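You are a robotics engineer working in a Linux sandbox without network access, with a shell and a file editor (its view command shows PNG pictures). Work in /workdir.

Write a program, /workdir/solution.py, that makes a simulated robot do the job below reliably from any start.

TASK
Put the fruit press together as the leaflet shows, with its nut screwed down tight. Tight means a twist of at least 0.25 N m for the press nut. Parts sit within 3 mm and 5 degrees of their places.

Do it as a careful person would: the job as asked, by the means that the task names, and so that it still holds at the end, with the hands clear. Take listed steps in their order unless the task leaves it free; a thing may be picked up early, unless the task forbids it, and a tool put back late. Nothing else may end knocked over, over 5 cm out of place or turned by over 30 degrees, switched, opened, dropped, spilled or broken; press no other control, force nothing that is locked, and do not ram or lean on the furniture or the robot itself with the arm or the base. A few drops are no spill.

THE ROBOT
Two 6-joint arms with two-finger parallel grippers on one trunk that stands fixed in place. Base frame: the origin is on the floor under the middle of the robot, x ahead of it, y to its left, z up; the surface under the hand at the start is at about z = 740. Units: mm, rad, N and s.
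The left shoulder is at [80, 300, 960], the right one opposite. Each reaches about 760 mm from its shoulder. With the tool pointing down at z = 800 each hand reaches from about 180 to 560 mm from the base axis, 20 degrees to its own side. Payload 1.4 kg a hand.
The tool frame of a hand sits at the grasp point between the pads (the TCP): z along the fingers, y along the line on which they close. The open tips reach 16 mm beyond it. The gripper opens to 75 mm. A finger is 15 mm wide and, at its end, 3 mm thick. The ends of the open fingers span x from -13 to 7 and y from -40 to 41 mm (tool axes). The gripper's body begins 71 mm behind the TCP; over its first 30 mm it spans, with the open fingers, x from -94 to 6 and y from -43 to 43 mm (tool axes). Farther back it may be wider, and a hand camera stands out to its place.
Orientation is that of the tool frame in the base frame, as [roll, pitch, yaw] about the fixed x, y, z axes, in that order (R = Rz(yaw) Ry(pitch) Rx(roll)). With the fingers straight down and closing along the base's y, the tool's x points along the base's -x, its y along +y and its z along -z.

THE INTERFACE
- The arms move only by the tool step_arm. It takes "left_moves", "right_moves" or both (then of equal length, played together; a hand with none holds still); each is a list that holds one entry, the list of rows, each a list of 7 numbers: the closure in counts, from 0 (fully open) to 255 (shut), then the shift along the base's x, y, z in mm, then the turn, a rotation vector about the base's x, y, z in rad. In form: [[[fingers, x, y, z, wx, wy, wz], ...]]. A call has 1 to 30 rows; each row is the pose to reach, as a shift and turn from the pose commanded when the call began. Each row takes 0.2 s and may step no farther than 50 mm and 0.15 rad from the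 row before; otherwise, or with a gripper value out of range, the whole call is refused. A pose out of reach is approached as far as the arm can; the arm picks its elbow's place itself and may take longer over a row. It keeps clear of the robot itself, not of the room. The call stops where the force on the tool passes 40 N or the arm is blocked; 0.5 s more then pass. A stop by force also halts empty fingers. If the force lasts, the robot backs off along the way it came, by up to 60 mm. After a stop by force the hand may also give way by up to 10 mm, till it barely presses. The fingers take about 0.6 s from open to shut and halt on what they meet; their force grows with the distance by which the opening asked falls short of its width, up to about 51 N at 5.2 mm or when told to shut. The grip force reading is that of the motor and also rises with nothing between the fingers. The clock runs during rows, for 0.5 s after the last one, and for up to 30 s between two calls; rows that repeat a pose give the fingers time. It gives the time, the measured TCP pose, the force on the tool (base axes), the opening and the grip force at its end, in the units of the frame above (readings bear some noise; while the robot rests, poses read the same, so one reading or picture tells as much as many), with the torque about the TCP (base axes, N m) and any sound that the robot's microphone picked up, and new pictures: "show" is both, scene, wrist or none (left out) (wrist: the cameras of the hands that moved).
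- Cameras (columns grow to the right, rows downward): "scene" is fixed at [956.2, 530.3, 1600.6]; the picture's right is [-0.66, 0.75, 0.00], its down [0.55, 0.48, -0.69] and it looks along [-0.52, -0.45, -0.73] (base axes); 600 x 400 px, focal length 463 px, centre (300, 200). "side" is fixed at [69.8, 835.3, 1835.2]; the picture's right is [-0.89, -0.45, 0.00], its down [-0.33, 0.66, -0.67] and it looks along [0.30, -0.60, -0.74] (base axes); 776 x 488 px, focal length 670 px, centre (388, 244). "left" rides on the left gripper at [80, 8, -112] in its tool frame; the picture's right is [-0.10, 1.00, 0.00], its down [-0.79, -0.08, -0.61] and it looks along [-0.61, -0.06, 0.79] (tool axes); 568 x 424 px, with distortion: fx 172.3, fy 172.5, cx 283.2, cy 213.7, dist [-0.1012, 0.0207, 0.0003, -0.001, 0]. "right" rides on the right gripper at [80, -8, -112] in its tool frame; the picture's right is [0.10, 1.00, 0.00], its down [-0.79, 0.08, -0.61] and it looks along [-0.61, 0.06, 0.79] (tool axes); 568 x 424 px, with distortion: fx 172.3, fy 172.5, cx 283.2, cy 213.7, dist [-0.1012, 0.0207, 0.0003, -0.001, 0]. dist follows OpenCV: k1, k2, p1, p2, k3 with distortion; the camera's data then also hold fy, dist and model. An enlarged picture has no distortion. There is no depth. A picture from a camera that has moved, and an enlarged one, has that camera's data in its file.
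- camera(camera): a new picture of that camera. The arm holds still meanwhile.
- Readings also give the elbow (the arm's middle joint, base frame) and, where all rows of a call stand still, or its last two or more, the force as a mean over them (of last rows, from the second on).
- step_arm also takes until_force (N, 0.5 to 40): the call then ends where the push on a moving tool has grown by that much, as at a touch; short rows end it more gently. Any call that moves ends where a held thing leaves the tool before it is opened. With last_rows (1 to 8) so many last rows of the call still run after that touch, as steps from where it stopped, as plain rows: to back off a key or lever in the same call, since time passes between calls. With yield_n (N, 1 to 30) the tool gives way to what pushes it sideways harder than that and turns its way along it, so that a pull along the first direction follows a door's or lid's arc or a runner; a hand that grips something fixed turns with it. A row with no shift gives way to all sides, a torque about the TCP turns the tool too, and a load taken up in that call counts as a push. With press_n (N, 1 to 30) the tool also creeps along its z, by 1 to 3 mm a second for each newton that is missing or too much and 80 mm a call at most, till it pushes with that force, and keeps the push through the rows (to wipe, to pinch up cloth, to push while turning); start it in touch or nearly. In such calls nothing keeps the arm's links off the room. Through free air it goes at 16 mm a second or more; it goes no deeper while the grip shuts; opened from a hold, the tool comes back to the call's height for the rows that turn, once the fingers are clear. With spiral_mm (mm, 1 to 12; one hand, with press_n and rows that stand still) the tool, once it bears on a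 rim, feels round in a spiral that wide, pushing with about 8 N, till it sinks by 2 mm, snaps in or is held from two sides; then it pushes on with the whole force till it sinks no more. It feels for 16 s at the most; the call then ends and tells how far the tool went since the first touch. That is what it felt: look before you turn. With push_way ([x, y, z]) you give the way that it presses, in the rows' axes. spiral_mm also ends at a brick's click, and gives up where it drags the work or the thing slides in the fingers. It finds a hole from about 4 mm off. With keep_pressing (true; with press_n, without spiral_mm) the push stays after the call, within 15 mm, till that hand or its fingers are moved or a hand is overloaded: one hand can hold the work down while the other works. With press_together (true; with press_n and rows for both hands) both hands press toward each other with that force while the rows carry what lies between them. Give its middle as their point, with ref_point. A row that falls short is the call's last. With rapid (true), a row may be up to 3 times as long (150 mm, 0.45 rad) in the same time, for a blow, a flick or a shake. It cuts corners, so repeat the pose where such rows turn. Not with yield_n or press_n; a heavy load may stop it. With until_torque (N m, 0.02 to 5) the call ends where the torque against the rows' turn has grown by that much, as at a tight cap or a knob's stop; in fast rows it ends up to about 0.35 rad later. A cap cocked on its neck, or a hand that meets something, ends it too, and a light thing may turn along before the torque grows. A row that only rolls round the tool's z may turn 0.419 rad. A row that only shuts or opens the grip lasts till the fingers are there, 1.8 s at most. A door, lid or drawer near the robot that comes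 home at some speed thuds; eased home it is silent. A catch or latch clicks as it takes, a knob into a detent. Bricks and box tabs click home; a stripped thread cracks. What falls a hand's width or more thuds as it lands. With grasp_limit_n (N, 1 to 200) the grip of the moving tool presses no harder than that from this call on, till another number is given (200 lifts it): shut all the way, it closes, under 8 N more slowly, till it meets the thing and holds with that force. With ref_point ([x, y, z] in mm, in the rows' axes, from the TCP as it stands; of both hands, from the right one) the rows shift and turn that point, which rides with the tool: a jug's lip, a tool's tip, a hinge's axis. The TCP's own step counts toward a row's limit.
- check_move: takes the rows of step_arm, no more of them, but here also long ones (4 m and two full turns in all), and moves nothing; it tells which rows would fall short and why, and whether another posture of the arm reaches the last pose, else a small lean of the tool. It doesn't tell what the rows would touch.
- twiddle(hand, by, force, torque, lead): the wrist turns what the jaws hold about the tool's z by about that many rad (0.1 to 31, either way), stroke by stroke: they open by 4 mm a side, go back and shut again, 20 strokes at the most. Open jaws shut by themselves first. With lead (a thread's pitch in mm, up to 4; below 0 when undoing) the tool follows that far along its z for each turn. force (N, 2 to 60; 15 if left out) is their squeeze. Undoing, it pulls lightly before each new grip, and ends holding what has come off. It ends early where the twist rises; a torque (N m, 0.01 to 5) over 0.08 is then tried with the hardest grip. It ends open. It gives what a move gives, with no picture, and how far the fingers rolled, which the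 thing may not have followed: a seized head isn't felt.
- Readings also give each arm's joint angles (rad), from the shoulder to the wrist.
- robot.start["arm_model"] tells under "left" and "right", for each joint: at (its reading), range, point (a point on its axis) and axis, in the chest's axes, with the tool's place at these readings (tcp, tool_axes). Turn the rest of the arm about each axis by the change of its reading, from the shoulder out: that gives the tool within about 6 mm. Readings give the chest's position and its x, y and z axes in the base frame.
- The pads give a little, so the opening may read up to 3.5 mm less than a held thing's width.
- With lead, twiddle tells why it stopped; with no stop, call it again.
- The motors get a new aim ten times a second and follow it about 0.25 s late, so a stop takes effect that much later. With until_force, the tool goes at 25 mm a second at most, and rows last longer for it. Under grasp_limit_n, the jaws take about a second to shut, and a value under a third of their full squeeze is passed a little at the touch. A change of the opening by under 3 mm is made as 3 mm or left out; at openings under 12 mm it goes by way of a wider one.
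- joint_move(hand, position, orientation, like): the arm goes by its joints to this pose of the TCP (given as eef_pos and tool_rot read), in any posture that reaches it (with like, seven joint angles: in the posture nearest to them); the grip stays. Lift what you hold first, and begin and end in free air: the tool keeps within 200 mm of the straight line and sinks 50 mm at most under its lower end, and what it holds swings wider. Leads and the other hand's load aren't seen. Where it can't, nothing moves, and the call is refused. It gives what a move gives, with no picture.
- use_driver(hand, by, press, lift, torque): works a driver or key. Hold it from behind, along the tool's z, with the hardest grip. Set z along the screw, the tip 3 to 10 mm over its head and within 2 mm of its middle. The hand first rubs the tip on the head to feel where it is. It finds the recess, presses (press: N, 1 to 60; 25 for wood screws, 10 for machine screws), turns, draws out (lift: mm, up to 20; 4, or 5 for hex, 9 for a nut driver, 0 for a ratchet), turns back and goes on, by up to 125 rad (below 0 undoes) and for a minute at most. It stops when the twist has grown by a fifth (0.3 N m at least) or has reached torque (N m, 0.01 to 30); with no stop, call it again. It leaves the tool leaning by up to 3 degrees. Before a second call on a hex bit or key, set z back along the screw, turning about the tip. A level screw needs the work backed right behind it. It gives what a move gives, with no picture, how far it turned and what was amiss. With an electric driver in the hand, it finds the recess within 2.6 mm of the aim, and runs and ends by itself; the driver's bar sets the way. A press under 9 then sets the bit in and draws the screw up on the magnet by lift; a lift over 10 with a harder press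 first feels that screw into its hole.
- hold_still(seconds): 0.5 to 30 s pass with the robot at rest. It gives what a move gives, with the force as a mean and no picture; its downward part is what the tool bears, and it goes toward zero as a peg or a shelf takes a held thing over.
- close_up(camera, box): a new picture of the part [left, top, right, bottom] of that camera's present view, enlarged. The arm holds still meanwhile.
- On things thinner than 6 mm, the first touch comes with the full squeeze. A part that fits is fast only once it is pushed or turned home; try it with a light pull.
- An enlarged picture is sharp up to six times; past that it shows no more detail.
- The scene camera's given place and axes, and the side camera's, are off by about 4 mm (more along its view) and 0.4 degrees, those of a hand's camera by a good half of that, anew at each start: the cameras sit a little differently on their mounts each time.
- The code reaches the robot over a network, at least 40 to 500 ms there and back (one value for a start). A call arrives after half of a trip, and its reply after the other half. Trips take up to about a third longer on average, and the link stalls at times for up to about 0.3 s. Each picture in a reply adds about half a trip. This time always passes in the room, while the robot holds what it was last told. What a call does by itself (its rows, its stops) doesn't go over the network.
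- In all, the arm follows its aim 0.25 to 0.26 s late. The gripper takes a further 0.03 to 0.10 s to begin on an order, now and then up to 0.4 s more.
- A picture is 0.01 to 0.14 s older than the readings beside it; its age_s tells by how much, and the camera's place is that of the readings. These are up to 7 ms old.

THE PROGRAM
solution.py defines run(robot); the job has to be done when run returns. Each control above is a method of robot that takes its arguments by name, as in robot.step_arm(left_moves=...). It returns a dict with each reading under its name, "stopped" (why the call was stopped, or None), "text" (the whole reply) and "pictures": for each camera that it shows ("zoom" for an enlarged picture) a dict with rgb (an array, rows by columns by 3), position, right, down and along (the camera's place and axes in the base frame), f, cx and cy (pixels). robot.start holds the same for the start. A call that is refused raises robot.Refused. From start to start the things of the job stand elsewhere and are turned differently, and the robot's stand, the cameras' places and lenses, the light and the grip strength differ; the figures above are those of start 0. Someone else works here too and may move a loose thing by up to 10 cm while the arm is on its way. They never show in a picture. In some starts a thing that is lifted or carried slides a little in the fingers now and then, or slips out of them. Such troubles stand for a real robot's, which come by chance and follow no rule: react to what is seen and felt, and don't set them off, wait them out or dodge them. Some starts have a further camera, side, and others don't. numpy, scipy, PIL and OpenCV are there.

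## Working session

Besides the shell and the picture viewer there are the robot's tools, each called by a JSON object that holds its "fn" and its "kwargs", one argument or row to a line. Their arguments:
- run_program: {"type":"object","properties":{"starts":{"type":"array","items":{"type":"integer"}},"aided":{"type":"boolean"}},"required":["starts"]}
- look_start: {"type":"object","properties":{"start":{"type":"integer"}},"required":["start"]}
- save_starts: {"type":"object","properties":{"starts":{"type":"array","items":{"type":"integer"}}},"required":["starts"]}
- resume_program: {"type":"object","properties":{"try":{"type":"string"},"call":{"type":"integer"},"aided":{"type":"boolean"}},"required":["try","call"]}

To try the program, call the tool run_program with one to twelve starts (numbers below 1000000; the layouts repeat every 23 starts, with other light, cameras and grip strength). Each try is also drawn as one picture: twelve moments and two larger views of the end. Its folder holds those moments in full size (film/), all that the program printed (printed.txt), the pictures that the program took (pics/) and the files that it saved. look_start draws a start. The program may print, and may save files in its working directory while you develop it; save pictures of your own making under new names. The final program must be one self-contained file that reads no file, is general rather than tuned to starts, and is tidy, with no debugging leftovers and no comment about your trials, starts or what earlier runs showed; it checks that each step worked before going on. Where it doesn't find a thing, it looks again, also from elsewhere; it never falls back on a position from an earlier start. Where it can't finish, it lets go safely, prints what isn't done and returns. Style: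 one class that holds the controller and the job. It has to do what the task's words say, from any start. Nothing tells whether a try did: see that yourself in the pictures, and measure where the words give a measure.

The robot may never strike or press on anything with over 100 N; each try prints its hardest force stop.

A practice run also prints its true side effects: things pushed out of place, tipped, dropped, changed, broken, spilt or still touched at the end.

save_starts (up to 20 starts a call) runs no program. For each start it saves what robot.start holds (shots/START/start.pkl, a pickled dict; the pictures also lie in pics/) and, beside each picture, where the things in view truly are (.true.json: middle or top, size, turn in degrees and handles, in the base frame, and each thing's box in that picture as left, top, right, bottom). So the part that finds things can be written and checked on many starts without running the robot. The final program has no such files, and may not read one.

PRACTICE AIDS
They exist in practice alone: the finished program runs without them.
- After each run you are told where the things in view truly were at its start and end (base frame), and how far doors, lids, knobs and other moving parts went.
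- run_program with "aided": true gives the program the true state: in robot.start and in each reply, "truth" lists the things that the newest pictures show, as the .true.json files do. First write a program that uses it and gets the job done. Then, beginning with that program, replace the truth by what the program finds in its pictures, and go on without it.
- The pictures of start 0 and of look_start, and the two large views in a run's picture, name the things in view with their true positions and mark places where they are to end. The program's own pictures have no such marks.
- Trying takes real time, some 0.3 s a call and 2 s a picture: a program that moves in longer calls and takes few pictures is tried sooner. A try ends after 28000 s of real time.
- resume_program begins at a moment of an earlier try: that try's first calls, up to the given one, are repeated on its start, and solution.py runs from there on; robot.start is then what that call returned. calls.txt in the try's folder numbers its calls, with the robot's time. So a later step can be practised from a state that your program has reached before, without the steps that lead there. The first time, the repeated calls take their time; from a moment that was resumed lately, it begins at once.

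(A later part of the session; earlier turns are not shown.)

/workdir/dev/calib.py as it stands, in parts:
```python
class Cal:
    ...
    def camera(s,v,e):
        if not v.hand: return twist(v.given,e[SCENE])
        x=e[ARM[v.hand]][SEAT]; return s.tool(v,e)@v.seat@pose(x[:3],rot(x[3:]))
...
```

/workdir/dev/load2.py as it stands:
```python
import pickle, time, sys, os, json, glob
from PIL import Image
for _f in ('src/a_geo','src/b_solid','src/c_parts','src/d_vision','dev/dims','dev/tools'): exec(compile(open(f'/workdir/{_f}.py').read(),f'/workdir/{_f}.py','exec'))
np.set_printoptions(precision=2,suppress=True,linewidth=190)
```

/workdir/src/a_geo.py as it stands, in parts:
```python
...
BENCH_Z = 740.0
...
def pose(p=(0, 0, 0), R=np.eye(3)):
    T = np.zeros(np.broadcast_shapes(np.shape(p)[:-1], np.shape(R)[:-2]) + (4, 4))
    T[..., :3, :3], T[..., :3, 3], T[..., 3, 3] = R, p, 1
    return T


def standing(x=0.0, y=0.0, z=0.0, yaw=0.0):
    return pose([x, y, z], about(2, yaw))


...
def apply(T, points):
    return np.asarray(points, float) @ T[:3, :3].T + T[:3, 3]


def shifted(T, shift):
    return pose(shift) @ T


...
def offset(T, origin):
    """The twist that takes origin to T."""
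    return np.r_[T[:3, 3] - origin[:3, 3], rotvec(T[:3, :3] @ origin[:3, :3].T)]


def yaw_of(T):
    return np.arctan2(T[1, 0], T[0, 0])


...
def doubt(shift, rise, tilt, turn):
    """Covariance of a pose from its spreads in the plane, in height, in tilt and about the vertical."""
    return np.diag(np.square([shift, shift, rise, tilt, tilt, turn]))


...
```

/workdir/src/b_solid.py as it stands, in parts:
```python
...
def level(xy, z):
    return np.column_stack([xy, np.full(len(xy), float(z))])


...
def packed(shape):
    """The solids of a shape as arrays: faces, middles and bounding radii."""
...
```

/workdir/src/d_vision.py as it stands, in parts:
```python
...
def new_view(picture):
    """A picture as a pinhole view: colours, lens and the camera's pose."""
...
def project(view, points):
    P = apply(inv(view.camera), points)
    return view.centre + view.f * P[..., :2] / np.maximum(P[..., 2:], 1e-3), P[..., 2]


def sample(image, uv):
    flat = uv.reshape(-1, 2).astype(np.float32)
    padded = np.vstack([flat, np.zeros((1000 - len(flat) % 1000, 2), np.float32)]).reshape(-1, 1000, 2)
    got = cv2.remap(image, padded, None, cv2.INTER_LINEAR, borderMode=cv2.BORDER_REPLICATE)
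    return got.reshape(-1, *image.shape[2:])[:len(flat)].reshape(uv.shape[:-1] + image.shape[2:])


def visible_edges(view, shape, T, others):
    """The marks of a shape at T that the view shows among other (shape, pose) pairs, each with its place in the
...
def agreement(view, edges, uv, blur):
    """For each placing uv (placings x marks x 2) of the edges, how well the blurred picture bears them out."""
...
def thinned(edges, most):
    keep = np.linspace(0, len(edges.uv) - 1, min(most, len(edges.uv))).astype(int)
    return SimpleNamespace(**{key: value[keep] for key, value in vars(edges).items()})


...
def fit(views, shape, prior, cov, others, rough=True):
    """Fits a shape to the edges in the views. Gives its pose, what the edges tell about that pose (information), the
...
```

```bash
cd /workdir && sed -n 1,12p runs/007_start0/log.txt; head -20 runs/007_start0/calls.txt | cut -c1-300; cat runs/007_start0/printed.txt | head; python - <<'E'
import pickle
st=pickle.load(open('/workdir/shots/0/start.pkl','rb'))
print({k:(v if k not in('pictures','arm_model','truth','text') else '..') for k,v in st.items()})
print({k:(v if k!='rgb' else v.shape) for k,v in st['pictures']['left'].items()})
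print({k:(v if k!='rgb' else v.shape) for k,v in st['pictures']['scene'].items()})
r=pickle.load(open('/workdir/runs/005_start0/rec.pkl','rb'))
for x in r[:1]+r[4:7]: print({k:(v if k!='rgb' else v.shape) for k,v in x['pic'].items()})
E
grep -n "def mk_\|^DIM" -A0 dev/dims.py; cat runs/005_start0/log.txt | tail -12
```

```text
clock: 1.2
left_eef_pos: [538.8, 128.2, 962.1]
left_tool_rot: [-3.14, 0.553, 2.834]
left_ft_force: [-4.9, 1.2, -1.5]
left_moment: [-0.02, -0.01, -0.05]
left_opening: 75.0
left_grasp_force: 0.1
left_joint angles: [0.347, 0.595, 0.0, 1.171, 0.822, 1.59, 0.035]
left_elbow: [217.9, 243.0, 1178.1]
right_eef_pos: [398.1, -300.1, 884.5]
right_tool_rot: [-3.136, 0.003, -3.133]
right_ft_force: [0.4, 0.3, 0.0]
1 1.2 s joint_move
2 2.6 s joint_move
3 3.8 s step_arm
4 5.3 s step_arm
5 6.5 s step_arm
6 7.8 s step_arm
7 9.0 s step_arm
8 10.1 s step_arm
9 11.3 s step_arm
10 12.5 s step_arm
11 14.0 s step_arm
12 15.1 s step_arm
13 16.2 s step_arm
14 17.4 s step_arm
15 18.5 s step_arm
16 19.6 s step_arm
17 20.7 s step_arm
18 22.3 s step_arm
19 23.4 s step_arm
20 24.5 s step_arm
{'stopped': None, 'text': '..', 'clock': 0.0, 'left_eef_pos': [399.3, 303.2, 885.1], 'left_tool_rot': [3.135, 0.009, -3.141], 'left_ft_force': [0.9, -0.2, -0.5], 'left_moment': [-0.03, -0.02, 0.0], 'left_opening': 75.0, 'left_grasp_force': 0.0, 'left_joint angles': [-0.005, 0.466, 0.0, 1.625, 1.04, 1.578, -0.005], 'left_elbow': [199.1, 301.1, 1195.9], 'right_eef_pos': [398.1, -299.8, 884.4], 'right_tool_rot': [-3.136, 0.003, -3.131], 'right_ft_force': [0.7, 0.9, -0.3], 'right_moment': [0.0, 0.01, -0.03], 'right_opening': 75.0, 'right_grasp_force': 0.1, 'right_joint angles': [0.003, 0.468, 0.0, 1.627, 1.042, 1.576, -0.005], 'right_elbow': [198.9, -298.7, 1195.9], 'chest position': [-0.2, -0.0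, 960.0], 'chest axes': [[1.0, 0.0, 0.0], [0.0, 1.0, 0.0], [0.0, 0.0, 1.0]], 'pictures': '..', 'arm_model': '..'}
{'position': array([318.6, 310.6, 997.3]), 'right': array([0.0975, 0.9952, 0.0061]), 'down': array([ 0.7815, -0.0803,  0.6188]), 'along': array([ 0.6162, -0.0556, -0.7856]), 'f': 172.3, 'cx': 283.2, 'cy': 213.7, 'fy': 172.5, 'dist': array([-0.1012,  0.0207,  0.0003, -0.001 ,  0.    ]), 'model': 'radial', 'age_s': 0.024, 'rgb': (424, 568, 3)}
{'position': array([ 956.2,  530.3, 1600.6]), 'right': array([-0.6582,  0.7529,  0.    ]), 'down': array([ 0.5482,  0.4793, -0.6854]), 'along': array([-0.516 , -0.4511, -0.7282]), 'f': 462.7, 'cx': 300.0, 'cy': 200.0, 'age_s': 0.021, 'rgb': (400, 600, 3)}
{'position': array([ 956.2,  530.3, 1600.6]), 'right': array([-0.6582,  0.7529,  0.    ]), 'down': array([ 0.5482,  0.4793, -0.6854]), 'along': array([-0.516 , -0.4511, -0.7282]), 'f': 2776.3, 'cx': 438.0, 'cy': -136.0, 'age_s': 0.047, 'rgb': (400, 600, 3), 'box': [226.99992195811916, 222.67721337904354, 326.99992195811916, 289.3438800457102]}
{'position': array([ 462.2, -257.4, 1005.1]), 'right': array([-0.9819,  0.1828, -0.0495]), 'down': array([0.0468, 0.4871, 0.8721]), 'along': array([ 0.1835,  0.854 , -0.4869]), 'f': 950.7, 'cx': 298.3, 'cy': 654.0, 'age_s': 0.036, 'rgb': (421, 568, 3), 'box': [233.32719381428015, 101.07668712693516, 327.9938604809468, 171.74335379360184]}
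{'position': array([369.9, -39.9, 999.6]), 'right': array([ 0.3918,  0.9191, -0.0406]), 'down': array([ 0.4688, -0.1615,  0.8684]), 'along': array([ 0.7917, -0.3593, -0.4941]), 'f': 955.3, 'cx': 303.4, 'cy': 634.5, 'age_s': 0.046, 'rgb': (421, 568, 3), 'box': [232.40803290610754, 104.74535146475424, 327.0746995727742, 175.41201813142092]}
{'position': array([ 316. , -188. ,  963.4]), 'right': array([-0.4545,  0.8885, -0.063 ]), 'down': array([0.156 , 0.1491, 0.9765]), 'along': array([ 0.877 ,  0.434 , -0.2063]), 'f': 933.7, 'cx': 310.8, 'cy': 702.1, 'age_s': 0.017, 'rgb': (421, 568, 3), 'box': [231.13238812590836, 91.61661993434524, 325.799054792575, 162.28328660101192]}
1:DIM=dict(
--
16:def mk_base(D):
--
29:def mk_stave(D):
--
31:def mk_block(D):
--
33:def mk_plate(D):
--
41:def mk_rack(D,full=True):
--
45:def mk_holder(D):
--
47:def mk_strainer(D):
--
49:def mk_nut(D):
--
52:def mk_collar(D):
--
55:def mk_hoop(D):
--
59:def mk_finger(D,opening):
--
64:DIM['base'].update(Rob=100.5,Ri=98.1,bot=42.3,floor=46.15,rim=66.14,sp_o=19.44,sp_i=15.73,sp_x=135.3,sp_top=66,sl_a=109.05,sl_b=112.95,sl_c=117.85,sl_d=121.8,sl_y=11,sl_top=65.1,sch=.01,schd=.1,iw0=57.87,iw1=61.91,ow0=72.42,ow1=77.56,wtop=66.7,ch=.01,chd=.1,d0=65.6,d1=74.05,dch=.01,dtop=66.9,rib_w=2,rib_h=54.2,rib0=8.9,rch=.01,stop=164.15,stip=166.5,thr=100.7,fh=6.4)
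65:DIM['plate'].update(R=56,nd=10,k0=16,k1=50,kw=12,c0=5,c1=28,cy0=39,cy1=46,chh=30,ch=2,chd=2)
66:DIM['stave'].update(ch=1.8,chd=2.2); DIM['rack'].update(W=30,W2=30,gap=6); DIM['collar'].update(R=28,t=9,r=18,hole=8.7)
67:DIM['holder'].update(X=20.6,Y=25,b=8,h=18,gap=2.85); DIM['strainer'].update(t=1.7,w=14.85,h=44,z0=8); DIM['nut'].update(r=17,h=42,r2=13,ch=4,bz=31,br=3.5,bl=59)
68:DIM['hoop']=dict(ri=63,ro=79.5,h=23,t=3)
69:def mk_hoop(D):
1.20 [0.84 0.55 0.6  0.68 0.94 1.06] [-3.3, -0.8, -1.0]
1.50 [1.1  0.7  0.65 0.72 1.32 1.28] [-3.1, -1.5, -0.8]
skip strainer 0
0 75.0 0.0
120 40.0 0.1
200 16.0 0.0
255 0.0 39.6
0 75.0 0.0
120 40.0 0.1
200 16.0 0.1
255 0.0 39.2
real 360.1857340335846
```

```bash
cd /workdir && cat >> src/d_vision.py <<'E'


def in_frame(view, points):
    uv, depth = project(view, points)
    return (depth > 20) & (uv > 0).all(-1) & (uv < view.size).all(-1)


def colour_match(view, shape, T, shifts):
    """For each shift of a shape, the share of its coloured solids at which the view shows their colour."""
    tints = LOOKS[shape.looks, 1:]
    probes = np.nonzero(np.linalg.norm(tints, axis=1) > 0.3)[0]
    probes = probes[::len(probes) // 16 + 1]
    if not len(probes):
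        return np.ones(len(shifts))
    seen = sample(view.tints, project(view, apply(T, packed(shape)[1][probes]) + shifts[:, None])[0])
    return (np.linalg.norm(seen - tints[probes], axis=2) < 0.65 * np.linalg.norm(tints[probes], axis=1)).mean(1)


def search(views, part, rest, places, most):
    """Likely poses of a part that rests (a pose on the bench) at any turn near one of the places, the best first."""
    count = int(np.ceil(2 * np.pi * part.size / part.turns / 12))
    cells = np.unique(places // 150, axis=0, return_inverse=True)[1].ravel()
    for view in views:
        view.tints = cv2.blur(np.log(view.rgb + 8) @ CHANNELS[1:].T.astype(np.float32), (3, 3))
        view.tints -= np.median(sample(view.tints, project(view, places)[0]), 0).clip(-0.15, 0.15)
    found = []
    for cell, yaw in product(np.unique(cells), 2 * np.pi / part.turns * np.arange(count) / count):
        T, shifts = standing(yaw=yaw) @ rest, places[cells == cell]
        scores = np.zeros(len(shifts))
        for view in views:
            match = colour_match(view, part.shape, T, shifts) * in_frame(view, apply(T, part.middle) + shifts)
            keep = match > 0.55
            if keep.any():
                near = shifts[keep].mean(0)
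                edges = thinned(visible_edges(view, part.shape, shifted(T, near), []), 90)
                if len(edges.uv) > 10:
                    blur = np.clip(round(4 * view.f / np.linalg.norm(near - view.camera[:3, 3])), 2, 8)
                    uv = project(view, apply(T, edges.local) + shifts[keep][:, None])[0]
                    scores[keep] += agreement(view, edges, uv, blur) * match[keep]
        found += [(scores[i], shifted(T, shifts[i])) for i in np.argsort(-scores)[:6] if scores[i] > 0]
    poses = []
    for score, T in sorted(found, key=lambda item: -item[0]):
        if len(poses) < most and all(np.linalg.norm(offset(T, other) * [1, 1, 1, 50, 50, 50]) > 16 for other in poses):
            poses.append(T)
    return poses
E
sed -i "s#'dev/dims','dev/tools'#'dev/tools'#" dev/load2.py
cat > dev/v2.py <<'E'
exec(open('/workdir/dev/load2.py').read())
ims=[]
for s in range(20):
    st=pickle.load(open(f'shots/{s}/start.pkl','rb')); v=new_view(st['pictures']['scene']); t=time.time()
    P=level(np.mgrid[300:720:8,-500:600:8].reshape(2,-1).T,BENCH_Z)
    c=search([v],BASE,np.eye(4),P,5); t1=time.time()
    F=[fit([v],BASE.shape,T,doubt(6,4,.008,.08),[]) for T in c]
    print(s,'%.1f %.1f'%(t1-t,time.time()-t1),[(int(f.pose[0,3]),int(f.pose[1,3]),int(np.degrees(yaw_of(f.pose))),round(f.support,2)) for f in F])
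E
python dev/v2.py 2>&1 | sed 's/np.float64//g'
```

```text
0 5.3 0.6 [(522, -57, 0, (0.75)), (523, -56, -143, (0.64)), (523, -56, 108, (0.67)), (523, -56, 36, (0.65)), (523, -55, -35, (0.66))]
1 1.1 0.0 []
2 1.1 0.1 [(568, 6, -83, (0.34))]
3 4.0 0.6 [(520, -55, 0, (0.75)), (522, -55, -71, (0.66)), (521, -55, -143, (0.65)), (521, -55, 108, (0.66)), (520, -55, -179, (0.69))]
4 1.1 0.1 [(514, -56, 177, (0.29))]
5 6.0 0.6 [(435, 365, 45, (0.73)), (435, 363, -98, (0.64)), (435, 362, -171, (0.63)), (435, 363, -135, (0.65)), (435, 365, 153, (0.64))]
6 1.1 0.0 []
7 1.2 0.0 []
8 1.2 0.0 []
9 5.4 0.6 [(516, -54, 0, (0.77)), (518, -56, -144, (0.68)), (517, -55, 35, (0.68)), (517, -55, -72, (0.66)), (516, -54, 71, (0.68))]
10 4.9 0.6 [(517, -50, 0, (0.7)), (515, -51, -72, (0.62)), (516, -51, 143, (0.62)), (516, -51, 107, (0.61)), (515, -51, 156, (0.55))]
11 5.9 0.6 [(446, 360, -98, (0.64)), (446, 362, 45, (0.71)), (446, 361, -63, (0.61)), (446, 360, -26, (0.6)), (446, 360, -134, (0.63))]
12 4.3 0.6 [(526, -39, 0, (0.78)), (527, -39, 107, (0.69)), (527, -39, 179, (0.71)), (527, -39, -72, (0.68)), (527, -39, -36, (0.65))]
13 6.0 0.6 [(517, -51, 0, (0.75)), (518, -50, -179, (0.67)), (517, -51, -71, (0.67)), (518, -50, 37, (0.67)), (518, -50, -107, (0.64))]
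14 5.8 0.6 [(571, -2, -179, (0.69)), (571, -2, 0, (0.77)), (571, -1, 36, (0.68)), (571, -2, -107, (0.66)), (569, -3, -166, (0.58))]
15 4.5 0.5 [(526, -48, 0, (0.68)), (526, -49, 107, (0.59)), (525, -51, 149, (0.58)), (527, -48, -120, (0.56)), (525, -50, -72, (0.6))]
16 3.6 0.5 [(519, -56, 0, (0.75)), (520, -56, -107, (0.64)), (520, -56, -71, (0.67)), (520, -56, 36, (0.66)), (520, -56, 108, (0.67))]
17 5.1 0.6 [(519, -54, 0, (0.67)), (519, -54, -120, (0.54)), (518, -55, 109, (0.59)), (518, -55, -143, (0.56)), (518, -55, 144, (0.59))]
18 4.2 0.6 [(519, -47, -108, (0.66)), (518, -47, -179, (0.7)), (518, -47, 0, (0.76)), (519, -48, 132, (0.52)), (519, -47, -36, (0.65))]
19 5.8 0.6 [(514, -53, 0, (0.76)), (514, -52, 35, (0.66)), (515, -52, -72, (0.66)), (514, -52, -144, (0.67)), (514, -52, 71, (0.68))]
```

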